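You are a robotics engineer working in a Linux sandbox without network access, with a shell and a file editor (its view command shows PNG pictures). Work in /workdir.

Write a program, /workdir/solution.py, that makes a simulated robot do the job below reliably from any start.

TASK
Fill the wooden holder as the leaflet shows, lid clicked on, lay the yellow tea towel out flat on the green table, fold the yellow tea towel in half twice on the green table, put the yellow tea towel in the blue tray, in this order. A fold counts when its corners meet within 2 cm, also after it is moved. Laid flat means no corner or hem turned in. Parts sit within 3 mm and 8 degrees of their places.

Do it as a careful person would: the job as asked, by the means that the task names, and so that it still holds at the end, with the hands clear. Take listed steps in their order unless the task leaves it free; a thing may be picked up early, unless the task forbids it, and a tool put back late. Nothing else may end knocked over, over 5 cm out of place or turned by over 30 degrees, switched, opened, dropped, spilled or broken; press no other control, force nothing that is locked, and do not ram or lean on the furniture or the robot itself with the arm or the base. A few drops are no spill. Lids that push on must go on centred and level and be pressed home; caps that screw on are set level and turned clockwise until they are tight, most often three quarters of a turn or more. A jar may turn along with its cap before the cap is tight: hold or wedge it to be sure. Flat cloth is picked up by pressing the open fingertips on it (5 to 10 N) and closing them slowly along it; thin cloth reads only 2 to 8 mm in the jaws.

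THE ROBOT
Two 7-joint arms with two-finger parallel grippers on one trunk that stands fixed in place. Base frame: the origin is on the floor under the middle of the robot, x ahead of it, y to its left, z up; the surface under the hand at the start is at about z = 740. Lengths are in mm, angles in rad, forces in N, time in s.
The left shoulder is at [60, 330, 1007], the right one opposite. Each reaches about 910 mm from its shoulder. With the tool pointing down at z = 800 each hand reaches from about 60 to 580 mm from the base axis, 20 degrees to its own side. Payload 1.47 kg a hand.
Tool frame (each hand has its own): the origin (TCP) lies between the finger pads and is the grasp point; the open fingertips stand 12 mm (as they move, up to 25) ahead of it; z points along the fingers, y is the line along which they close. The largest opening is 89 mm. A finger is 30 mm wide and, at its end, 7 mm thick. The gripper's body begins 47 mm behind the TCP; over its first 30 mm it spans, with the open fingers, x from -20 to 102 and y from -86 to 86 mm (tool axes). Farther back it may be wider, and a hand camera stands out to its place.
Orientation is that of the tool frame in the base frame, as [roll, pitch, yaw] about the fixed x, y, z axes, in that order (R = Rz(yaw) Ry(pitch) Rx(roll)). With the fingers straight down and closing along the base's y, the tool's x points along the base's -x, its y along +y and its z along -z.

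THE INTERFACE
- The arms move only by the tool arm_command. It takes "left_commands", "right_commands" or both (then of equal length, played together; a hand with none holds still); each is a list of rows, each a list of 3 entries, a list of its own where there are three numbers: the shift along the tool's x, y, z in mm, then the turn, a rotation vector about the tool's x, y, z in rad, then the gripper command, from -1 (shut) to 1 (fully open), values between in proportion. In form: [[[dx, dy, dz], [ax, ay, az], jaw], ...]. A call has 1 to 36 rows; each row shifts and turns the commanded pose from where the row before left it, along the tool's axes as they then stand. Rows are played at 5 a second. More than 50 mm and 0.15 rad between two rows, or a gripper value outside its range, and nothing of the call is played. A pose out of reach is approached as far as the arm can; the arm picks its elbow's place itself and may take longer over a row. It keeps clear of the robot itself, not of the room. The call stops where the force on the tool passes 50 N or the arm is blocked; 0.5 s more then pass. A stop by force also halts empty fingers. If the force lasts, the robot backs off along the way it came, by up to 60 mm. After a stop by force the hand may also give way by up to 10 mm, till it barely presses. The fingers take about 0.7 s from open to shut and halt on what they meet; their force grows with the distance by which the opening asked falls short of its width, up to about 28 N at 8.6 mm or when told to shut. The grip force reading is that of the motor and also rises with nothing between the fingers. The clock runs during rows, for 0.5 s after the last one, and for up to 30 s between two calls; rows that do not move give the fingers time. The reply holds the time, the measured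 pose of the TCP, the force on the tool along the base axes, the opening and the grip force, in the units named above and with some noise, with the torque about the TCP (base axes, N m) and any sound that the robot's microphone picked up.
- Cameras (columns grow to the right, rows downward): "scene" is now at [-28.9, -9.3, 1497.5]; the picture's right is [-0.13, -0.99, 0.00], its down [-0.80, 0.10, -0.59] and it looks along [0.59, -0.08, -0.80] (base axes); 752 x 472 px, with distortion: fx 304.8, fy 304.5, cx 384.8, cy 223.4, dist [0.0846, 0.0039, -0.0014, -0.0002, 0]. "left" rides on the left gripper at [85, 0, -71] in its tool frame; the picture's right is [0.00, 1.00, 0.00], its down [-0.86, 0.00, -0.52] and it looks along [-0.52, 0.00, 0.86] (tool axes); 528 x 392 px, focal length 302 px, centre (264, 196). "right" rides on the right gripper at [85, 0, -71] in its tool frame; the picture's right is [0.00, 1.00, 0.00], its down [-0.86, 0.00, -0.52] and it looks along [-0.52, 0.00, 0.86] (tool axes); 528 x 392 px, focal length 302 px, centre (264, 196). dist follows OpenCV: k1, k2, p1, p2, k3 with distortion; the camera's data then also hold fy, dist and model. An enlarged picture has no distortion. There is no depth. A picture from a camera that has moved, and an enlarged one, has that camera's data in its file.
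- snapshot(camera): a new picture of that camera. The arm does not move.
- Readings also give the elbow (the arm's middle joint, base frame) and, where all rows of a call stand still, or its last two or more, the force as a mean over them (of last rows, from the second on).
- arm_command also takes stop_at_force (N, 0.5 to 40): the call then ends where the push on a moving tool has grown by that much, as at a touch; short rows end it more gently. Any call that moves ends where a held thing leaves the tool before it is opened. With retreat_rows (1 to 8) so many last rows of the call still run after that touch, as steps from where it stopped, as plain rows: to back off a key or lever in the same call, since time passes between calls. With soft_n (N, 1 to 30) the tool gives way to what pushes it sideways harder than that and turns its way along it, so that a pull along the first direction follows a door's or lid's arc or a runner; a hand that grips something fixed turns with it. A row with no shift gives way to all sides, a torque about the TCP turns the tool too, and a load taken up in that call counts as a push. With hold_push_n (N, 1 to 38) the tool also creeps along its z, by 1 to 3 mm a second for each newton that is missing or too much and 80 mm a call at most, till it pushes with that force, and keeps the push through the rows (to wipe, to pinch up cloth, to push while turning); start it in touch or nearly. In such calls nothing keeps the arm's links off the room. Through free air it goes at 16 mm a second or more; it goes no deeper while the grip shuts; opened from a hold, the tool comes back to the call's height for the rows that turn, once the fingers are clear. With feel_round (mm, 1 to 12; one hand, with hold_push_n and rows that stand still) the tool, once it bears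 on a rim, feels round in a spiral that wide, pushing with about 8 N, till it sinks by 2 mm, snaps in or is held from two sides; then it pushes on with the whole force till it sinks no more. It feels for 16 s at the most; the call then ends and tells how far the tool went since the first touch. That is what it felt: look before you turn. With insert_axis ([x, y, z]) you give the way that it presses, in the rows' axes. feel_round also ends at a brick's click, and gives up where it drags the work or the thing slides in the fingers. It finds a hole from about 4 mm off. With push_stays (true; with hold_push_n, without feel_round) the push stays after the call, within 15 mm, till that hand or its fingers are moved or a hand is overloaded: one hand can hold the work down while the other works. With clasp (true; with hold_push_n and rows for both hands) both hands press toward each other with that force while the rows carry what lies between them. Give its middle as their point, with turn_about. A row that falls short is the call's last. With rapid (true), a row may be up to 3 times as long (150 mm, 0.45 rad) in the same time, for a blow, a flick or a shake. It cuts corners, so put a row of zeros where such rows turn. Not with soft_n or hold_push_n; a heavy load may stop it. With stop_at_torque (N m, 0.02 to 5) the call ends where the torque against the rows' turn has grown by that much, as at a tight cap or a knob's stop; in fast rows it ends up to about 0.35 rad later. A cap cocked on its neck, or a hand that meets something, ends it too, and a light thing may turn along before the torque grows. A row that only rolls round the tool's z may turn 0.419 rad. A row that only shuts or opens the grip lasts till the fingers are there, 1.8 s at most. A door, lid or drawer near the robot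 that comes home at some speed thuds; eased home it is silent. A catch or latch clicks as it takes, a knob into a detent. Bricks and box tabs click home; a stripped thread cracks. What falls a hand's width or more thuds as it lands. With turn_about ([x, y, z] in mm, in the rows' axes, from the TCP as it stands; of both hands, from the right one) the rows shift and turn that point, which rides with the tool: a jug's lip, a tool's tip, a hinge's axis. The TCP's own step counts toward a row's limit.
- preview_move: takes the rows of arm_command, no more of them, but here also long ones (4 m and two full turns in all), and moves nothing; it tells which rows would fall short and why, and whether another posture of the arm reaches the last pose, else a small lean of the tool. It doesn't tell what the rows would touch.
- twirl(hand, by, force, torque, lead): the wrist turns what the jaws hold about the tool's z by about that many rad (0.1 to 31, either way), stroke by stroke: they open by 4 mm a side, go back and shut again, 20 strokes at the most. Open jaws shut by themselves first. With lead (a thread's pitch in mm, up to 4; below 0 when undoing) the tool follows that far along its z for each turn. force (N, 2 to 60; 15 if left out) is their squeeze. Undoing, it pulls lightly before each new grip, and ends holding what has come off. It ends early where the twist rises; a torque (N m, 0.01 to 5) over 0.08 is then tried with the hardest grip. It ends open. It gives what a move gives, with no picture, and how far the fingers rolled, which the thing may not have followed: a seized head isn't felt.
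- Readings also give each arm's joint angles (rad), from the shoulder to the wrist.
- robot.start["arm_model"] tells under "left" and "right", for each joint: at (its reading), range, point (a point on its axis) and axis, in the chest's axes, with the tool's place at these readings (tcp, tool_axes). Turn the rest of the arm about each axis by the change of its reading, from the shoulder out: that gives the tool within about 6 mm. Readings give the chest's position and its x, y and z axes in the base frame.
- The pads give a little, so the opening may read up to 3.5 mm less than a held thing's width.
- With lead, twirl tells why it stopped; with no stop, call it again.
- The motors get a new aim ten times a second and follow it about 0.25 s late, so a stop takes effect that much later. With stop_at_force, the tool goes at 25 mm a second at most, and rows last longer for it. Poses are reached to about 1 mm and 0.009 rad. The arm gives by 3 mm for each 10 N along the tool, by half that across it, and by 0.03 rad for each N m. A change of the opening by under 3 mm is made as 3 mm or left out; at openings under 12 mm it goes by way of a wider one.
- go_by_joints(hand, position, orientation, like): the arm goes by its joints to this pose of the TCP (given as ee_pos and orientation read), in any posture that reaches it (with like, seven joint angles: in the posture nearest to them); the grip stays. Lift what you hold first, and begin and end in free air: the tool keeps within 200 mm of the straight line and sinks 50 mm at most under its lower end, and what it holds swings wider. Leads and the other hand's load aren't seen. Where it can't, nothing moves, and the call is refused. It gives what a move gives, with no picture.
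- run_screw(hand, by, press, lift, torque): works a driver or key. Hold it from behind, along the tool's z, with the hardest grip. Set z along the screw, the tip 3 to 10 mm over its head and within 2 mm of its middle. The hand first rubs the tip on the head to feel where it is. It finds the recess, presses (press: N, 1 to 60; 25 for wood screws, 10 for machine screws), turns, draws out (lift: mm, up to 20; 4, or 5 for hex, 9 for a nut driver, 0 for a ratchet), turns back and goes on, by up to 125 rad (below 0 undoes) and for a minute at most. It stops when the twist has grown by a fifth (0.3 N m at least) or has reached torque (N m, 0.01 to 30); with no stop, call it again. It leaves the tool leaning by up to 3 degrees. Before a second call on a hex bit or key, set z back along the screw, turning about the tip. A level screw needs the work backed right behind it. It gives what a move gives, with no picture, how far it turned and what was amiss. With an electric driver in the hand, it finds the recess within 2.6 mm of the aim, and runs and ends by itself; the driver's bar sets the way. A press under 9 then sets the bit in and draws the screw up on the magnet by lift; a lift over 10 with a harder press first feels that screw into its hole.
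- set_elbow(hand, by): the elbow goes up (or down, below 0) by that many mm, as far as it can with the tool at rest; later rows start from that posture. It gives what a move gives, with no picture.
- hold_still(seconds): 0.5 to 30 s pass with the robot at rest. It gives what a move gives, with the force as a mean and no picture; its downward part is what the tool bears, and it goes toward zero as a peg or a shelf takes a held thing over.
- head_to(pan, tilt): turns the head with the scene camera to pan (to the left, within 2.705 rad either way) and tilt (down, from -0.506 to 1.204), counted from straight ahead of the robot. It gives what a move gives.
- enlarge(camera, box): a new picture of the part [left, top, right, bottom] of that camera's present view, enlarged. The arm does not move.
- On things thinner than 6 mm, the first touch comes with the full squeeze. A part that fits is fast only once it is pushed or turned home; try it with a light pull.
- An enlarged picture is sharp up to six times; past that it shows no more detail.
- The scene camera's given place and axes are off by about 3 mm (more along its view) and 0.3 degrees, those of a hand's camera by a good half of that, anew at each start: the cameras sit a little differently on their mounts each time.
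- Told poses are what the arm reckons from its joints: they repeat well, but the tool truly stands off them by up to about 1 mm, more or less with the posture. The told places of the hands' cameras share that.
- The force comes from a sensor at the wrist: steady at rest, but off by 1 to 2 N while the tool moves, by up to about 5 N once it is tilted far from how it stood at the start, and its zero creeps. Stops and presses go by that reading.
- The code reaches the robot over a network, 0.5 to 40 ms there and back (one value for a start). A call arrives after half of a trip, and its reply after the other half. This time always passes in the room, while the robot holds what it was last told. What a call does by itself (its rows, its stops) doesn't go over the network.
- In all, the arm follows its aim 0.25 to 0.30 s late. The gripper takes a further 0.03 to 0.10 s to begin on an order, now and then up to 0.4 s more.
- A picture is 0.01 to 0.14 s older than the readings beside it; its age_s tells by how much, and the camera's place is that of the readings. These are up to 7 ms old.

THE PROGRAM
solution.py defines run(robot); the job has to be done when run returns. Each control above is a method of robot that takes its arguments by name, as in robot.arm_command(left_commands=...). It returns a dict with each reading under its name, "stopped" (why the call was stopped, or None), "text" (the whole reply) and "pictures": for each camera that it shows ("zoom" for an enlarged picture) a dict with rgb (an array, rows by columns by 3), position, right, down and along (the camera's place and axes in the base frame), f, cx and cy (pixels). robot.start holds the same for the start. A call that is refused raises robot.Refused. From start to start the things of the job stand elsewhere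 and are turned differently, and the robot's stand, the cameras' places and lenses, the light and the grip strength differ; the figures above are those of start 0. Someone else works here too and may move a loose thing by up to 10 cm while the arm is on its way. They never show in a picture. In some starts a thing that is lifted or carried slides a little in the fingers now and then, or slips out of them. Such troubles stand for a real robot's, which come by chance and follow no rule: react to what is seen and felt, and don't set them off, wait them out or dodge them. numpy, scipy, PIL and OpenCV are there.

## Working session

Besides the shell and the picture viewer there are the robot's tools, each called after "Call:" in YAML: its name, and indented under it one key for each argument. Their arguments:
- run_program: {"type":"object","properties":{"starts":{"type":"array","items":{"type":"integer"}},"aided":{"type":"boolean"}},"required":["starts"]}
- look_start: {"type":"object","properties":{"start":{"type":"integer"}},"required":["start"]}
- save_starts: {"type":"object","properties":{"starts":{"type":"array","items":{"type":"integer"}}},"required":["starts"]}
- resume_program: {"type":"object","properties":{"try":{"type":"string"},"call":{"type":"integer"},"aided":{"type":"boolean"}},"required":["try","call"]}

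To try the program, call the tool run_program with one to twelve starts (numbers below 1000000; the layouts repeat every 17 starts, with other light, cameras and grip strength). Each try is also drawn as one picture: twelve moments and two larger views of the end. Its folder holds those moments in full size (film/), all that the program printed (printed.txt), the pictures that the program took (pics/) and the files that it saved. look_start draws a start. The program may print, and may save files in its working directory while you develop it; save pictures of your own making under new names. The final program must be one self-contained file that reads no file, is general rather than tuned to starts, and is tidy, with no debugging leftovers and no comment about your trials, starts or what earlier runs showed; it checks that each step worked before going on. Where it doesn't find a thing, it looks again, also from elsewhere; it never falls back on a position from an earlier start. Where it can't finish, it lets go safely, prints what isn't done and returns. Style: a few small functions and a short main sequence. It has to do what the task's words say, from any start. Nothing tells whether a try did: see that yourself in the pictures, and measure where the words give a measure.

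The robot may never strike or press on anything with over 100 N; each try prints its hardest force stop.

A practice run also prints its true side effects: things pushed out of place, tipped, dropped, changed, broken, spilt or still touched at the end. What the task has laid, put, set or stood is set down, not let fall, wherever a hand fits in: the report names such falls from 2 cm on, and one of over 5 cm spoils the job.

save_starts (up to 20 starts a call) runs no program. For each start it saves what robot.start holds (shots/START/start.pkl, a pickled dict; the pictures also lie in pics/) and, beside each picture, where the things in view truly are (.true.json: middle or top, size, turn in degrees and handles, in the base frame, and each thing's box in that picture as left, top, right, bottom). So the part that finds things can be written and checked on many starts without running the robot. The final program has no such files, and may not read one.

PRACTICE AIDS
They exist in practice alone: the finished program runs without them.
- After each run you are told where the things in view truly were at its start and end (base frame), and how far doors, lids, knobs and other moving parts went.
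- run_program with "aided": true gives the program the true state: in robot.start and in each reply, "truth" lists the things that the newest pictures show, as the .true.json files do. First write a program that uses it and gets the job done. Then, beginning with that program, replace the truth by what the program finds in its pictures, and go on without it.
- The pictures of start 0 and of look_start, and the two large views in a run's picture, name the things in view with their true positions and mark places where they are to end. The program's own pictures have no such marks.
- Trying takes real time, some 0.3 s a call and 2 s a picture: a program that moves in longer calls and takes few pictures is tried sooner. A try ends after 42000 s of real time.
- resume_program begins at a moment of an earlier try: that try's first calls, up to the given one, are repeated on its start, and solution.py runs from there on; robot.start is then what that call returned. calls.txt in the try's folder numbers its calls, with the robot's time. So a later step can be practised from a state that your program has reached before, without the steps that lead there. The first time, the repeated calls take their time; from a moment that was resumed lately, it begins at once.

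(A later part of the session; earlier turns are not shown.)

```bash
cd /workdir; ls dev; wc -l dev/{base,fit,parts,holder,cloth,towel,dbg,main}.py; cat dev/towel.py
```

```text
base.py
build.sh
cloth.py
cloth0.py
cloth4.py
cloth5.py
dbg.py
e1.py
e10.py
e11.py
e12.py
e13.py
e14.py
e15.py
e16.py
e17.py
e18.py
e19.py
e2.py
e20.py
e21.py
e22.py
e23.py
e24.py
e25.py
e26.py
e27.py
e28.py
e29.py
e3.py
e30.py
e4.py
e5.py
e6.py
e7.py
e8.py
e9.py
edit.py
explib.py
fit.py
full.sh
holder.py
holder0.py
holder1.py
holder2.py
kin.py
last.sh
lint.py
m1.py
m10.py
m11.py
m12.py
m13.py
m14.py
m15.py
m16.py
m17.py
m18.py
m19.py
m2.py
m20.py
m21.py
m22.py
m23.py
m24.py
m25.py
m26.py
m27.py
m28.py
m29.py
m3.py
m30.py
m31.py
m32.py
m33.py
m34.py
m35.py
m36.py
m37.py
m38.py
m39.py
m4.py
m40.py
m41.py
m42.py
m43.py
m44.py
m45.py
m46.py
m47.py
m48.py
m49.py
m5.py
m6.py
m7.py
m8.py
m9.py
main.py
mock.py
mont.py
off.py
parts.py
parts0.py
towel.py
towel0.py
towel1.py
towel10.py
towel11.py
towel12.py
towel13.py
towel14.py
towel2.py
towel3.py
towel4.py
towel5.py
towel6.py
towel7.py
towel8.py
towel9.py
var.sh
   268 dev/base.py
   103 dev/fit.py
   273 dev/parts.py
   448 dev/holder.py
   180 dev/cloth.py
   655 dev/towel.py
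    79 dev/dbg.py
    28 dev/main.py
  2034 total


# ---------------------------------------------------------------- handling the towel

RNG = np.random.default_rng()
TRY = dict()
JUTTING = 74  # this far behind the table's front edge is the folded towel's middle when its hems can be taken
ASIDE = 15  # the hems are taken this far to the right of their middle, toward the loose corners
TRAY = np.array([299.0, 229.0])
PRESS = 8  # the force with which fingertips bear on the cloth
HIGH = 470  # held at this height, the towel hangs free
DRAW = 38  # how far the halved towel is drawn along for its second fold


def pinch_pose(hand, xy, turns, gap, least_pitch=0.0, later=0.0):
    """The effort and the hand's pose with the fingertips down at xy, at the easiest of these headings.

    The wrist must have room to turn on by `later`.
    """
    ahead, choices = bearing(hand, xy), []
    for turn, penalty in turns:
        twist = wrap(turn - ahead)
        way, most = heading(turn) * np.sign(np.cos(twist)), max(abs(twist), abs(twist + later))
        for pitch in np.arange(least_pitch, 0.66 * (most < 2.55), 0.05):
            place = at_height(xy + 12 * np.sin(pitch) * way, TABLE + 15 * np.sin(pitch))
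            p = tips_at(pose(xy, 0, ahead + twist, pitch * way), place, gap)
            if in_reach(hand, raised(p, 50)):
                choices.append((pitch * (4 if np.cos(twist) > 0 else 8) + penalty + 0.3 * most, p))
                break
    return min(choices, key=lambda choice: choice[0], default=(np.inf, None))


def along(line, leeway=0):
    """The hand's headings for a ridge along the line, or askew by so many steps, each with its penalty."""
    return [(line + flip + skew, abs(skew)) for flip in (0, np.pi) for skew in np.arange(-leeway, leeway + 1) * np.pi / 12]


def scooping(xy, z, gap, outward=np.pi, tilt=0.7):
    """The right hand's pose with its lower fingertip at this place, and its wrist tilted toward the heading outward."""
    way = heading(outward)
    middle = at_height(xy, TABLE + z) - gap / 2 * np.r_[np.cos(tilt) * way, -np.sin(tilt)]
    return tips_at(pose(xy, 0, outward - np.pi / 2, -tilt * way), middle, gap)


@dataclass
class Spot:
    """A place for a pinch."""
    xy: np.ndarray
    outward: float  # heading of the ridge that the fingers make, toward the towel's edge
    gap: float
    quality: float = 1.0


def spot_inside(corner):
    """The pinch for a place of the outline. Heaped cloth seems to reach farther from the head than it does."""
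    true = corner.quality > TRUE_CORNER
    inset = 31 if true else 36 + 20 * max(np.cos(corner.outward - angle_of(corner.xy)), 0)
    return Spot(corner.xy - inset * heading(corner.outward), corner.outward, 46 if true else 56, corner.quality)


def spot_on_hem(hem, end, distance):
    """The pinch with the ridge along a hem, so far from its first (0) or last (1) point and facing that end."""
    k = len(hem.points) - 1 - distance if end else distance
    way = angle_of(np.diff(hem.points[max(k - 22, 0):k + 23][[0, -1]], axis=0)[0])
    return Spot(hem.points[k] + 30 * heading(way + np.pi / 2), way + np.pi * (not end), 40)


@dataclass
class Hold:
    """A way to take the towel."""
    worth: float
    spots: dict
    poses: dict = None  # for a hem: the hands' poses, to pinch it at once
    cornered: tuple = ()  # the hands that hold a true corner
    same_face: bool = False  # whether the hem is laid down with the same face up, and so not turned over


def passing_room(spots):
    """How far to its own side the nearer hand stays from the other arm; below zero where the arms cross."""
    near, far = sorted(spots, key=lambda hand: spots[hand].xy[0])
    return SIDE[near] * turned(spots[near].xy - SHOULDER[far], -bearing(far, spots[far].xy))[1]


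def giving_way(hand, xy, other):
    """The lean of a hand that makes room for the other arm, which reaches past it."""
    crowding = np.clip(2 - SIDE[hand] * (xy[1] - other[1]) / 100, 0, 1) * np.clip((other[0] - xy[0]) / 100, 0, 1)
    room = np.clip((np.linalg.norm(xy - SHOULDER[hand]) - 265) / 247, 0, 1)  # the wrist cannot come nearer to the shoulder
    return min(0.6 * crowding, np.arcsin(room)) * heading(bearing(hand, xy))


class Towel:
    """Spreads, folds and carries the towel."""

    def __init__(self, rig, table, holder):
        self.rig, self.table, self.front = rig, table, table[0][0]
        self.lane = placed(holder, prism(box(*HOLDER[:2]), 0, 0))[:, 1].min() - 70  # the left hand's way past the holder
        self.grid = Map(table[0] - 40, table[1] + 40, 4)
        self.free, self.tray, self.missed = np.ones(self.grid.shape, bool), None, []
        self.turned_over = False  # whether it was last laid with the held hem on top, which then opens as it hangs
        self.stage = 0  # how many are done of: laid flat, folded once, folded twice, put away
        self.rounds = 50  # how many more times it may be lifted to spread it
        self.creased = False  # whether its far side is a fold, which looks like a hem
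        self.nudged = False  # whether the tray has been pushed aside, which is done once at most
        self.twist = {}  # for each hand that holds cloth: its heading less that of the way out from the other hand

    def observe(self, tag="observe"):
        """The towel as the head sees it with the empty hands out of the way."""
        rig = self.rig
        rig.clear_hands()
        whole, cloth = rig.seek(self.spot_cloth, "towel")
        self.tray = self.spot_tray(whole) or self.tray or rig.seek(self.spot_tray, "tray")[1]
        self.update_map(whole, cloth)
        frame = cloth.frame()
        close = rig.close_view("scene", whole, at_height(frame.mean(0) + 1.15 * (frame - frame.mean(0)), TABLE))
        cloth = self.cloth_in(close, frame.min(0) - 40, frame.max(0) + 40)
        self.update_map(close, cloth)
        towel_note(tag, close, cloth)
        return cloth

    def spot_cloth(self, view):
        cloth = Cloth(view, self.table[0] - [0, 40], self.table[1] + [0, 40], 2.5)
        return cloth if cloth.area > 5000 else None

    def spot_tray(self, view):
        """The tray's middle and heading, if the view shows about all of it."""
        grid = self.grid
        blue = largest_patch(ndimage.binary_opening(grid.layer(view, colours(view)["blue"], TABLE + 22) > 0.5))
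        if blue.sum() * grid.cell ** 2 < 0.85 * TRAY.prod():
            return None
        frame = cv2.boxPoints(cv2.minAreaRect(np.float32(grid.xy[blue]))).astype(float)
        long_side = max(frame[1] - frame[0], frame[2] - frame[1], key=np.linalg.norm)
        return frame.mean(0), wrap(angle_of(long_side), np.pi)

    def update_map(self, view, cloth):
        """Notes where the table is free. What the towel hides stays as it was."""
        grid, (low, high) = self.grid, self.table
        bare = ndimage.distance_transform_edt(cloth.grid.value(cloth.mask, grid.xy) < 0.5) > 3
        bare &= grid.layer(view, np.ones(view.rgb.shape[:2]), TABLE) > 0.5
        self.free[bare] = grid.layer(view, colours(view)["green"], TABLE)[bare] > 0.5
        inside = np.minimum(grid.xy - low, high - grid.xy).min(-1)
        free = ~ndimage.binary_opening(~self.free, np.ones((4, 4))) | (inside < 10)
        self.clear = (ndimage.distance_transform_edt(free) - ndimage.distance_transform_edt(~free)) * grid.cell
        self.room = np.minimum(self.clear, inside)
        self.clear = np.maximum(self.clear, self.depth_in_tray(grid.xy) - 12)  # fingers have room in the tray too

    def depth_in_tray(self, points):
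        middle, turn = self.tray
        return (TRAY / 2 - abs(turned(points - middle, -turn))).min(-1)

    def cloth_in(self, view, low, high):
        return Cloth(view, np.maximum(low, [self.front - 10, -np.inf]), high)

    def leeway(self, middles, turn, length, width):
        """How far rectangles with these middles stay from things and from the table's edges."""
        points = np.stack(np.meshgrid(np.linspace(-0.5, 0.5, 25) * length, np.linspace(-0.5, 0.5, 13) * width), -1)
        return self.grid.value(self.room, np.reshape(middles, (-1, 1, 2)) + turned(points.reshape(-1, 2), turn)).min(1)

    def place_for(self, length, width, turns=np.radians(np.arange(-12, 13, 2)), aside=None):
        """Middle and heading of a free place near the table's front, with the length running away from the robot."""
        middles = Map((self.front + length / 2, -250), (self.front + length / 2 + 90, 250), 5).xy.reshape(-1, 2)
        choices = []
        for turn in turns:
            clear = self.leeway(middles, turn, length, width)
            score = np.minimum(clear, 15) + 0.15 * np.minimum(clear, 50) - 0.2 * middles[:, 0] - 30 * abs(turn)
            score -= 0.03 * abs(middles[:, 1] + 200 * turn) if aside is None else 0.06 * abs(middles[:, 1] - aside)
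            score -= 0.3 * np.maximum(np.linalg.norm(middles + turned([75, 112], turn) - SHOULDER["left"], axis=1) - 780, 0)
            choices.append((score.max(), middles[score.argmax()], turn, clear[score.argmax()]))
        note("place", *max(choices, key=lambda choice: choice[0])[1:])
        return max(choices, key=lambda choice: choice[0])[1:3]

    def is_cramped(self):
        """Whether the open towel would not fit beside the tray with a little room to spare."""
        size = TOWEL[0], TOWEL[1] + 30
        place, slant = self.place_for(*size)
        return self.depth_in_tray(along_sides(place + turned(box(*size), slant), 10)[0]).max() > -2

    def nudge_tray(self):
        """Pushes the tray's end that stands out a few centimetres aside."""
        rig, hand, (middle, turn) = self.rig, "right", self.tray
        lever = np.clip(350 * turn, -100, 100)
        start, end = middle + turned([[lever, -78], [lever, -134 - 0.15 * abs(lever)]], turn)
        p = tips_at(upright(hand, end, TABLE + 60, turn), at_height(start, TABLE + 14), 0)
        rig.move({hand: [raised(p, 120), raised(p, 30)]}, gap=0, rest=1)
        if not rig.move({hand: p}, step=8, stop_at_force=4):
            rig.move({hand: p + np.r_[end - start, 0, 0, 0, 0]}, step=6, stop_at_force=15)
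            self.nudged = True
        note("NUDGED", self.tray, rig.pose(hand) - p, rig.force(hand))

    # -- holding

    def holding(self, hand, xy, z, outward, lean=(0, 0)):
        """The pose at which the held place is there, with its outer side turned that way."""
        now, ahead = self.rig.pose(hand)[3], bearing(hand, xy)
        turn = now + wrap(outward + self.twist[hand] - now)
        p = upright(hand, xy, TABLE + z + 25, ahead + np.clip(turn - ahead, -2.6, 2.6), lean)
        return tips_at(p, at_height(xy, TABLE + z), 0)

    def tips(self, hand):
        return placed(self.rig.pose(hand), [0, 0, -finger_reach(0)]) - [0, 0, TABLE]

    def holds(self, hand):
        return self.rig.width(hand) > 0.5

    def carry(self, goals, step=25, **options):
        """Moves hands that hold cloth, and checks that they still do."""
        stopped = self.rig.move(goals, step=step, **options)
        if not all(map(self.holds, self.twist)):
            note("LOST", [self.rig.width(hand) for hand in self.twist], self.rig.state["stopped"])
            raise Lost
        if stopped and "stop_at_force" not in options:
            note("stopped", str(self.rig.state["stopped"])[:200])

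    def edge(self):
        """How the two hands stand: the middle's x, y and height, the heading from right to left, the spacing."""
        left, right = self.tips("left"), self.tips("right")
        line = np.pi / 2 + wrap(angle_of(left - right) - np.pi / 2)
        return np.array([*(left + right) / 2, line, np.linalg.norm(left - right)])

    def sweep(self, edges, step=25, tilts=None, nod=0.0, **options):
        """Takes the two hands through a list of edges. The fingers tilt toward each other, and nod toward the robot."""
        stops, goals = [self.edge()], {hand: [] for hand in SIDE}
        for edge in np.array(edges, float):
            count = 1 + int(np.linalg.norm((edge - stops[-1]) * [1, 1, 1, 300, 0]) / 75)
            stops += list(np.linspace(stops[-1], edge, count + 1)[1:])
        for (k, (x, y, z, line, spacing)), (hand, side) in product(enumerate(stops[1:], 1), SIDE.items()):
            own, other = [x, y] + side * spacing / 2 * np.outer([1, -1], heading(line))
            if tilts:
                lean = tilts[hand] * unit(other - own) + nod * k / (len(stops) - 1) * heading(line + np.pi / 2)
            else:
                lean = giving_way(hand, own, other) + np.clip((245 - spacing) / 150, 0, 0.4) * unit(other - own)
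            goals[hand].append(self.holding(hand, own, z, line + (side - 1) * np.pi / 2, lean))
        self.carry(goals, step, **options)

    def touch(self, poses, gap):
        """Sets the fingertips on the cloth."""
        rig = self.rig
        for hand, p in poses.items():
            rig.move({hand: raised(p, 30)}, gap=gap, step=25, rest=1)
            if np.linalg.norm(rig.pose(hand)[:2] - p[:2]) > 10:
                note("NOT REACHED", hand, rig.pose(hand) - p, rig.state["text"][-200:])
                raise Lost
            rig.move({hand: raised(p, -8)}, step=5, stop_at_force=4)
        if any(rig.pose(hand)[2] > p[2] + 18 for hand, p in poses.items()):
            note("NOT DOWN", [rig.pose(hand)[2] - p[2] for hand, p in poses.items()])
            raise Lost

    def gather(self, outwards, gap, until=0, drift=(0, 0)):
        """Closes fingertips that touch the cloth along it, while the hands go `drift` far for each step of a finger.

        From the gap `until` on, the fingers shut clear of the table.
        """
        rig = self.rig
        steps = [(np.r_[np.multiply(drift, (now - gap) / 2), finger_reach(now) - finger_reach(gap), 0, 0, 0], now)
                 for now in [*np.linspace(gap, until, 10), until]]
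        rig.play({hand: [(rig.pose(hand) + shift, now) for shift, now in steps] for hand in outwards}, hold_push_n=PRESS)
< truncated lines 386-522 >
... edge, so that it comes to lie behind them."""
        line, spacing, ahead = turn + np.pi / 2, self.edge()[4], heading(turn)
        start, end = middle - (middle[0] - self.front + 70) / ahead[0] * ahead, middle + (length / 2 - 28) * ahead
        tips = end + turned(box(110, spacing + 50), turn)
        low = 16 if self.grid.value(self.room, tips).min() > 0 else 42
        self.sweep([[*start, min(length + 30, HIGH), line, spacing], [*start, length / 2, line, spacing]], 30, tilts, rest=2)
        self.sweep([[*(end - 60 * ahead), low + 30, line, spacing], [*end, low, line, spacing]], 20, tilts, nod)

    def lay_flat(self):
        """Lays the hanging towel down from its free hem on, till the held hem hangs over the table's front edge.

        When it is slid forward from there, the edge straightens what the pinches have creased.
        """
        middle, turn = self.place_for(*TOWEL)
        line, spacing, ahead = turn + np.pi / 2, self.edge()[4], heading(turn)
        brink = middle - (middle[0] - self.front) / ahead[0] * ahead
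        end = (-70, -15) if self.front > 310 else (-55, 25)  # the trunk leaves less room before a near table
        way = [[*(brink + far * ahead), z, line, spacing] for far, z in [(370, HIGH), (370, 415), (290, 375), (-50, 26), end]]
        self.sweep(way[:1], rest=4)
        self.sweep(way[1:], 15)
        self.release()

    def slide(self, cloth):
        """Slides the open towel to its place, under the shut fingertips of both hands."""
        rig, (old, turn), (new, goal) = self.rig, cloth.lie(), self.place_for(*TOWEL)
        ahead, poses, shifts = np.clip((new - old)[0], -75, 75), {}, {}
        for hand, side in SIDE.items():
            start, end = old + turned([ahead, 112 * side], turn), new + turned([ahead, 112 * side], goal)
            p = upright(hand, max(start, end, key=lambda xy: np.linalg.norm(xy - SHOULDER[hand])), TABLE + 60)
            poses[hand] = tips_at(p, at_height(start, TABLE + 15 * np.linalg.norm(p[4:])), 0)
            shifts[hand] = np.r_[end - start, 0, goal - turn, 0, 0]
        rig.move({hand: [raised(p, 130), raised(p, 40)] for hand, p in poses.items()}, gap=0)
        self.touch(poses, 0)
        rig.move({hand: rig.pose(hand) for hand in SIDE}, rest=2, hold_push_n=PRESS)
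        rig.move({hand: rig.pose(hand) + shifts[hand] for hand in SIDE}, step=10, hold_push_n=PRESS)
        note("SLID", new - old, goal - turn, [rig.pose(hand) - poses[hand] for hand in SIDE], [rig.force(hand) for hand in SIDE], [p[4] for p in poses.values()])
        rig.move({hand: raised(rig.pose(hand), 60) for hand in SIDE}, step=20)

    def settle(self):
        """Looks at the towel, and slides it to its place if it lies open but over the edge or against something."""
        cloth = self.observe()
        for _ in range(3):
            if not cloth.is_open(self.front):
                break
            now, best = (self.leeway(*place, *TOWEL)[0] for place in (cloth.lie(), self.place_for(*TOWEL)))
            note("leeway", now, best)
            if now > min(4, best - 5):
                break
            self.slide(cloth)
            cloth = self.observe()
        return cloth

    def open_out(self, hold, ready):
        """Lifts the towel and lays it out, handy for the next hold; if it is ready for that, flat in its place."""
        self.pinch_hem(hold) if hold.poses else self.pinch_spots(hold.spots)
        self.missed, self.creased = [], False
        if len(self.twist) == 1:
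            hand, = self.twist
            self.carry({hand: self.holding(hand, self.tips(hand)[:2], 200, SIDE[hand] * np.pi / 2)})
            return self.put_down()
        drop = self.hang(stretch=not hold.poses)
        if ready and drop > 350 and len(hold.cornered) == 2 and not hold.same_face:
            note("released")
            return self.lay_flat()
        if hold.poses and hold.cornered and drop > 350:
            length, lane, turn = TOWEL[0], 85, -0.12
        elif hold.poses and "left" in hold.cornered:
            length, lane, turn = TOWEL[1], 5, -0.25
        else:
            length, lane, turn = min(drop + 70, TOWEL[0]), 140, 0
        left = np.array([self.front + 300, min(lane, self.lane)])
        self.lay_forward(left + turned([length / 2 - 262, -self.edge()[4] / 2], turn), turn, length)
        self.release()
        self.turned_over = bool(hold.poses) and not hold.same_face

    def spread(self):
        """Works from any place to a corner and along the hems to a short one, and by that lays the towel out flat."""
        self.stage = 0
        for attempt in range(self.rounds):
            try:
                cloth = self.settle()
                if cloth.is_folded(0) and cloth.tips()[:, 0].min() > self.front - 6:
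                    self.stage, self.rounds = 1, self.rounds - attempt
                    return cloth
                if attempt and not self.nudged and self.is_cramped():
                    self.nudge_tray()
                    cloth = self.settle()
                if TAP.t > TRY.get("limit", 1e9): break
                ready, self.turned_over = self.turned_over and cloth.area > 0.88 * np.prod(TOWEL), False
                self.open_out(self.choose_hold(cloth, min(0.04 * attempt, 0.6)), ready)
            except Lost:
                self.put_down()
        raise Trouble("the towel does not lie flat")

    # -- folding

    def aim(self, hand, side, p):
        """Finds the middle of a side again with the hand's camera, and corrects the pose p for it."""
        if p is None:
            note("NOT IN REACH")
            raise Lost
        above = upright(hand, p, TABLE + 280, p[3])
        self.rig.move({hand: above - np.r_[200 * above[4:], 0, 0, 0, 0]}, gap=FULL_GAP, rest=1)
        view = self.rig.view(hand)
        xy = self.cloth_in(view, side.xy - 290, side.xy + 290).middle_of(side)
        note("side", hand, side.xy, None if xy is None else xy - side.xy, side.outward, *towel_state())
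        keep("side", view, xy=side.xy, outward=side.outward, truth=TAP.truth.get("yellow tea towel"))
        if xy is None:
            note("NOT THERE")
            raise Lost
        return p + np.r_[xy - side.xy, 0, 0, 0, 0]

    def hover(self, hand, side, inset, gap, turns, pitch=0.0):
        """Brings the open fingers over a place so far in from and along a side's middle; gives the pose for the pinch."""
        xy = side.xy + turned([-inset[0], inset[1]], side.outward)
        p = self.aim(hand, side, pinch_pose(hand, xy, turns, gap, pitch)[1])
        self.rig.move({hand: raised(p, 40)}, gap=gap, step=30)
        return p

    def imbalance(self, hand):
        """By how much one of the flaps that lie out from the lifted ridge is the longer one, at this hand's hem."""
        xy, outward = self.tips(hand)[:2], self.edge()[3] + np.pi * (hand == "right")
        view = self.rig.view(hand)
        cloth = Cloth(view, xy - 220, xy + 220)
        out, across = turned(cloth.grid.xy[cloth.mask] - xy, -outward).T
        ends = across[abs(out + 5) < 15]
        balance_note(self, hand, view, xy, outward, ends.max(initial=0), ends.min(initial=0))
        return abs(ends.max(initial=0) + ends.min(initial=0))

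    def halve(self, cloth):
        """The first fold, laid a little askew. Its lower layer cannot be seen afterward, so it is measured on the way."""
        sides = {"left": cloth.sides()[3], "right": cloth.sides()[1]}
        self.touch({hand: self.hover(hand, side, (26, 0), 36, along(side.outward)) for hand, side in sides.items()}, 36)
        self.gather({hand: side.outward for hand, side in sides.items()}, 36)
        x, y, _, line, spacing = self.edge()
        self.sweep([[x, y, 100, line, spacing]], 15, rest=1)
        uneven = max(map(self.imbalance, SIDE))
        self.sweep([[x, y, TOWEL[0] / 2 + 30, line, spacing]], 15, rest=2)
        towel_peek(self.rig, "draped", spacing)
        middle, turn = self.place_for(TOWEL[0] / 2 + DRAW, TOWEL[1], [-0.2])
        self.lay_forward(middle - DRAW / 2 * heading(turn), turn, TOWEL[0] / 2)
        self.release(30)

    def take_loop(self, crease):
        """Draws the halved towel along by its crease, so that it rises in a loop, and takes that by its faces at the hems.

        A pinch would draw the upper layer in farther than the lower one.
        """
        rig, xy, ahead = self.rig, self.tips("right")[:2], heading(crease)
        self.carry({"right": [self.holding("right", xy + far * ahead, 50, crease) for far in (0, DRAW - 10)]}, 10, rest=1)
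        p = pinch_pose("left", self.tips("right")[:2] - 163 * ahead, along(crease), 74, 0.3)[1]
        if p is None:
            raise Lost
        rig.move({"left": [upright("left", p, TABLE + 140, p[3], p[4:]), raised(p, 60), raised(p, 10)]}, gap=74, step=25, rest=1)
        hand_peek(rig, "left", "around")
        tips = placed(raised(p, 10), [0, 0, -finger_reach(74)])
        rig.play({"left": [(tips_at(p, tips, gap), gap) for gap in (60, 46, 30, 30)]})
        rig.move({hand: rig.pose(hand) + np.r_[10 * ahead, 0, 0, 0, 0] for hand in SIDE}, step=10, rest=1)
        p = raised(rig.pose("left"), 4)
        rig.play({"left": [(p, gap) for gap in (30, 30, 0, 0)]})
        self.twist["left"] = p[3] - crease - np.pi
        hand_peek(rig, "left", "shut")

    def quarter(self, cloth):
        """The second fold, across the first."""
        crease, gap, tilts = cloth.sides()[2], 78, {"left": 0.18, "right": 0.0}
        self.touch({"right": self.hover("right", crease, (26, 0), gap, along(crease.outward))}, gap)
        self.gather({"right": crease.outward}, gap, 14)
        self.take_loop(crease.outward)
        x, y, _, line, spacing = self.edge()
        self.sweep([[x, y, 50, line, spacing]], 8, tilts, rest=1)
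        uneven = self.imbalance("left")
        self.sweep([[x, y, 175, line, spacing]], 15, tilts)
        self.sweep([[x - 50, y, 190, np.pi / 2, spacing]], 20, tilts, rest=2)
        towel_peek(self.rig, "draped", spacing)
        place = self.place_for(TOWEL[1] / 2 + 40, TOWEL[0] / 2, [0], self.tray[0][1] + 310)
        self.lay_forward(*place, TOWEL[1] / 2, tilts, 0.5)
        self.release(30)

    # -- putting it away

    def jut(self, middle, hems):
        """Turns and slides the folded towel under the open fingertips, till its hems stand out over the table's front edge."""
        rig, hand = self.rig, "right"
        p = tips_at(upright(hand, middle, TABLE + 60, hems - np.pi / 2), at_height(middle, TABLE + 4), FULL_GAP)
        rig.move({hand: raised(p, 130)}, gap=FULL_GAP)
        self.touch({hand: p}, FULL_GAP)
        rig.move({hand: rig.pose(hand)}, rest=2, hold_push_n=6)
        aside = rig.pose(hand) + [0, max(-100 - middle[1], 0), 0, wrap(np.pi - hems), 0, 0]
        rig.move({hand: [aside, aside + [self.front + JUTTING - middle[0], 0, 0, 0, 0, 0]]}, step=8, hold_push_n=6)
        rig.move({hand: raised(rig.pose(hand), 60)}, step=20)

    def scoop(self, y):
        """Takes the jutting hems by their faces, with one finger from below; tells whether all the layers are held."""
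        rig, hand = self.rig, "right"
        under = [scooping((self.front - out, y), z, FULL_GAP, np.pi, tilt)
                 for out, z, tilt in [(45, 120, 0.5), (45, -28, 0.6), (22, -40, 0.75), (7, -45, 0.85)]]
        rig.move({hand: under[0]}, gap=FULL_GAP)
        rig.move({hand: under[1:]}, step=15, rest=1)
        hand_peek(rig, hand, "under")
        rig.move({hand: scooping((self.front - 7, y), 2, FULL_GAP)}, step=8, rest=1)
        hand_peek(rig, hand, "raised")
        rig.play({hand: [(scooping((self.front - 7, y), 2, gap), gap) for gap in (76, 64, 52, 38, 24, 12, 0, 0, 0)]})
        hand_peek(rig, hand, "shut")
        if rig.width(hand) > 3:
            self.twist[hand] = -np.pi / 2
            self.carry({hand: [scooping((self.front + far, y), z, 0) for far, z in [(13, 80), (125, 250)]]}, 15)
            return True
        rig.play({hand: [(scooping((self.front - 7, y), 2, gap), gap) for gap in (15, 30, 45, 60, 75, FULL_GAP)]})
        rig.move({hand: under[::-1]}, step=15)
        return False

    def lay_in_tray(self):
        """Sets the hanging towel's fold into the tray's far end, and lays it down from there."""
        rig, hand = self.rig, "right"

        def over_tray(near, z, gap=0):
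            xy = self.tray[0] - turned([near, ASIDE], self.tray[1])
            tilt = np.interp(np.linalg.norm(xy - SHOULDER[hand]), [350, 430, 760, 900], [0.25, 0.7, 0.7, 1.0])
            return scooping(xy, z, gap, self.tray[1] + np.pi, tilt)

        self.carry({hand: over_tray(-205, 250)}, 15, rest=1)
        self.tray = self.spot_tray(rig.view("scene")) or self.tray
        for leg in [[(-205, 250), (-185, 215)], [(-105, 160), (15, 70)], [(70, 14)]]:
            self.carry({hand: [over_tray(*stop) for stop in leg]}, 15, rest=1)
            towel_close(rig, "carried", self.tray[0])
        rig.play({hand: [(over_tray(70 + gap, 14 + gap / 2, gap), gap) for gap in (8, 16, 24, 32, 40, 40)]})
        self.release(40)

    def put_away(self, cloth):
        """Takes the folded towel to the tray by its hems. A pinch from above would miss its lower layers."""
        hems = cloth.sides()[3].outward
        for _ in range(5):
            fold = min(cloth.sides(), key=lambda side: np.cos(side.outward - hems))
            middle, hems = fold.xy - (TOWEL[0] / 4 + 2) * heading(fold.outward), fold.outward + np.pi
            note("jutting?", middle, middle[0] - self.front - JUTTING, wrap(hems - np.pi), self.front)
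            if abs(wrap(hems - np.pi)) > 0.15 or not -6 < middle[0] - self.front - JUTTING < 12 or middle[1] < -130:
                self.jut(middle, hems)
            elif self.scoop(middle[1] - ASIDE):
                return self.lay_in_tray()
            cloth, hems = self.observe("jutted"), np.pi
        raise Lost

    def is_put_away(self, cloth):
        """Whether the towel is in the tray and has kept its folded size. Its top seems farther from the head than it is."""
        note("in tray?", self.depth_in_tray(cloth.outline()).min(), cloth.area, cloth.lengths())
        return self.depth_in_tray(cloth.outline()).min() > -10 and 30000 < cloth.area < 44000

    def tidy(self):
        """Spreads the towel, folds it twice and puts it away, going on each time from what is seen of it."""
        cloth = self.spread()
        for _ in range(24):
            note("STAGE", self.stage)
            try:
                (self.halve, self.quarter, self.put_away)[self.stage - 1](cloth)
                self.stage += 1
            except Lost:
                self.put_down()
            cloth, self.creased = self.observe(("observe", "fold1", "fold2", "tray")[self.stage - 1]), True
            if self.stage == 4 and self.is_put_away(cloth):
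                return
            if self.stage == 4 or not cloth.is_folded(self.stage - 1):
                cloth = self.spread()
        raise Trouble("the towel does not take its folds")
```

```bash
cd /workdir; sed -n 232,375p dev/towel.py
```

```text
        self.carry(goals, step, **options)

    def touch(self, poses, gap):
        """Sets the fingertips on the cloth."""
        rig = self.rig
        for hand, p in poses.items():
            rig.move({hand: raised(p, 30)}, gap=gap, step=25, rest=1)
            if np.linalg.norm(rig.pose(hand)[:2] - p[:2]) > 10:
                note("NOT REACHED", hand, rig.pose(hand) - p, rig.state["text"][-200:])
                raise Lost
            rig.move({hand: raised(p, -8)}, step=5, stop_at_force=4)
        if any(rig.pose(hand)[2] > p[2] + 18 for hand, p in poses.items()):
            note("NOT DOWN", [rig.pose(hand)[2] - p[2] for hand, p in poses.items()])
            raise Lost

    def gather(self, outwards, gap, until=0, drift=(0, 0)):
        """Closes fingertips that touch the cloth along it, while the hands go `drift` far for each step of a finger.

        From the gap `until` on, the fingers shut clear of the table.
        """
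        rig = self.rig
        steps = [(np.r_[np.multiply(drift, (now - gap) / 2), finger_reach(now) - finger_reach(gap), 0, 0, 0], now)
                 for now in [*np.linspace(gap, until, 10), until]]
        rig.play({hand: [(rig.pose(hand) + shift, now) for shift, now in steps] for hand in outwards}, hold_push_n=PRESS)
        if until:
            rig.move({hand: raised(rig.pose(hand), 6) for hand in outwards})
            rig.move({hand: rig.pose(hand) for hand in outwards}, gap=0, rest=1)
        rig.move({hand: raised(rig.pose(hand), 16) for hand in outwards}, step=8)
        self.twist.update({hand: rig.pose(hand)[3] - outward for hand, outward in outwards.items()})
        note("PINCHED", "+".join(outwards), gap, until, PRESS, "ok" if all(map(self.holds, outwards)) else "EMPTY", [rig.width(hand) for hand in outwards], *[rig.pose(hand)[3:] for hand in outwards])
        if not all(self.holds(hand) and rig.width(hand) < 25 for hand in outwards):
            self.release(gap, outwards)
            raise Lost

    def release(self, gap=50, hands=SIDE):
        """Opens the fingers that hold cloth and lifts them off it."""
        rig, hands = self.rig, [hand for hand in hands if self.twist.pop(hand, None) is not None]
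        if hands:
            note("   release at", [self.tips(hand) for hand in hands])
            rig.move({hand: rig.pose(hand) for hand in hands}, gap=gap, rest=2)
            rig.move({hand: raised(rig.pose(hand), 60) for hand in hands}, step=30)

    def put_down(self):
        """After a mishap, lets whatever is still held sink onto the free middle of the table."""
        self.release(hands=[hand for hand in self.twist if not self.holds(hand)])
        if any(self.tips(hand)[2] > 60 or self.tips(hand)[0] < self.front for hand in self.twist):
            for hand in SIDE.keys() - self.twist.keys():
                self.rig.park(hand)
            y, ways = self.place_for(*TOWEL)[0][1], {}
            for hand in self.twist:
                own = y + 110 * SIDE[hand] * (len(self.twist) - 1)
                stops = [(self.tips(hand)[:2], 480), ((self.front + 300, own), 480), ((self.front + 150, own), 30)]
                ways[hand] = [self.holding(hand, xy, z, SIDE[hand] * np.pi / 2) for xy, z in stops]
            self.rig.move(ways, step=25)
        self.release()

    # -- spreading

    def hindrance(self, spot, p):
        """What speaks against a pinch: things or the table's edge by the fingers, and misses at that place."""
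        fingers = spot.xy + np.outer([-1, 0, 1], (spot.gap / 2 + 4) * heading(p[3] + np.pi / 2))
        cramped = self.grid.value(self.clear, fingers).min() < 13 or fingers[:, 0].min() < self.front + 6
        return 60 * cramped + 15 * sum(np.linalg.norm(spot.xy - xy) < 30 for xy in self.missed)

    def plan(self, hand, spot):
        """The effort and the pose of a pinch from which the hand can turn the ridge to its own side."""
        true = spot.quality > TRUE_CORNER
        effort, p = pinch_pose(hand, spot.xy, along(spot.outward, 1 if true else 3), spot.gap,
                               later=true * wrap(SIDE[hand] * np.pi / 2 - spot.outward))
        return (effort, p) if p is None else (effort + self.hindrance(spot, p), p)

    def loose_holds(self, cloth, chance):
        """Ways to take any places of the outline: far apart, and best of all a true corner for the left hand."""
        depth = ndimage.distance_transform_edt(cloth.mask) * cloth.grid.cell
        spots = [spot for spot in map(spot_inside, cloth.places()) if cloth.grid.value(depth, spot.xy[None])[0] > 12]
        worth = {(hand, k): 0.7 * np.tanh(3 * spot.quality) - 0.15 * self.plan(hand, spot)[0] + chance * RNG.random()
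                 for hand in SIDE for k, spot in enumerate(spots)}
        for (hand, k), value in worth.items():
            yield Hold(value - 2.5, {hand: spots[k]})
        for (i, a), (j, b) in permutations(enumerate(spots), 2):
            pair, apart = {"left": a, "right": b}, np.linalg.norm(a.xy - b.xy)
            if apart > 185 and passing_room(pair) > 40:
                value = 1.5 * (a.quality > TRUE_CORNER) + 0.003 * min(apart, 330) + 0.004 * min(passing_room(pair), 160)
                yield Hold(value + worth["left", i] + worth["right", j] - 1.4, pair)

    def hem_poses(self, spots):
        """The effort and the poses for two pinches on a hem, with the hands' cameras on the same side."""
        (near, far), room = sorted(spots, key=lambda hand: spots[hand].xy[0]), passing_room(spots)
        pitch = 0.4 * (spots[far].xy[0] - spots[near].xy[0] > 130 and room < 230)
        later, choices = wrap(np.pi / 2 - angle_of(spots["left"].xy - spots["right"].xy)), [(np.inf, None)]
        for flip in (0, np.pi) if room > 110 else ():
            plans = {hand: pinch_pose(hand, spot.xy, [(spot.outward + flip + np.pi * (hand == "left"), flip / 8)],
                                      spot.gap, pitch * (hand == near), later) for hand, spot in spots.items()}
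            if all(p is not None for _, p in plans.values()):
                effort = sum(effort + self.hindrance(spots[hand], p) for hand, (effort, p) in plans.items())
                choices.append((effort, {hand: plans[hand][1] for hand in (near, far)}))
        return min(choices, key=lambda choice: choice[0])

    def hem_holds(self, hem, chance):
        """Ways to take a hem: best of all a whole short one, by true corners, the left one first."""
        length, luck = len(hem.points), chance * RNG.random()
        for same_face, span in product((True, False), (300, 260, 225, 200)):
            ends = {"left": int(same_face), "right": int(not same_face)}
            first = "right" if hem.cornered[ends["right"]] > hem.cornered[ends["left"]] else "left"
            second, span = OTHER[first], min(span, length - (24 if hem.cornered[ends[OTHER[first]]] else 8))
            spots = {first: spot_on_hem(hem, ends[first], 24), second: spot_on_hem(hem, ends[second], length - span)}
            effort, poses = self.hem_poses(spots)
            if span > 192 and poses:
                cornered = [hand for hand in SIDE if hem.cornered[ends[hand]] and (hand == first or length - span < 30)]
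                faces_away = same_face and hem.points[-1, 1] - hem.points[0, 1] > 0.75 * length  # as it was let go
                worth = [0, 3 + same_face if "left" in cornered else 1.5, 3.3 + 3 * same_face][len(cornered)]
                worth += 2.5 * (abs(length - TOWEL[1]) < 19) - (9 if self.creased else 3.5) * faces_away
                yield Hold(worth + span / 130 - 0.15 * effort + luck, spots, poses, cornered, same_face)

    def choose_hold(self, cloth, chance):
        holds = [*self.loose_holds(cloth, chance), *(hold for hem in cloth.hems() for hold in self.hem_holds(hem, 3 * chance))]
        hold = max(holds, key=lambda hold: hold.worth, default=None)
        if hold is None or hold.worth == -np.inf:
            raise Trouble("the towel is out of reach")
        hold_note(hold)
        return hold

    def pinch_hem(self, hold):
        for hand, p in hold.poses.items():
            self.rig.move({hand: [upright(hand, p, TABLE + 140, p[3], p[4:]), raised(p, 40)]}, gap=hold.spots[hand].gap)
        self.missed += [spot.xy for spot in hold.spots.values()]
        self.touch(hold.poses, hold.spots["left"].gap)
        self.gather({hand: spot.outward for hand, spot in hold.spots.items()}, hold.spots["left"].gap)

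    def pinch_spots(self, spots):
        """Pinches up places of the towel, the nearer one first."""
        for hand in sorted(spots, key=lambda hand: spots[hand].xy[0]):
            spot = spots[hand]
            p, outward = self.plan(hand, spot)[1], spot.outward
            self.rig.move({hand: upright(hand, p, TABLE + 140, p[3])}, gap=spot.gap)
            self.missed.append(spot.xy)
            self.touch({hand: p}, spot.gap)
            self.gather({hand: outward}, spot.gap)
            self.missed.pop()
            if spot.quality < TRUE_CORNER:
                self.twist[hand], outward = -1.3 * SIDE[hand], SIDE[hand] * np.pi / 2
            if len(self.twist) < len(spots):
                lean = giving_way(hand, spot.xy, spots[OTHER[hand]].xy) - [0, 0.2 * SIDE[hand]]
                self.carry({hand: self.holding(hand, spot.xy, 22, outward, lean)})
```

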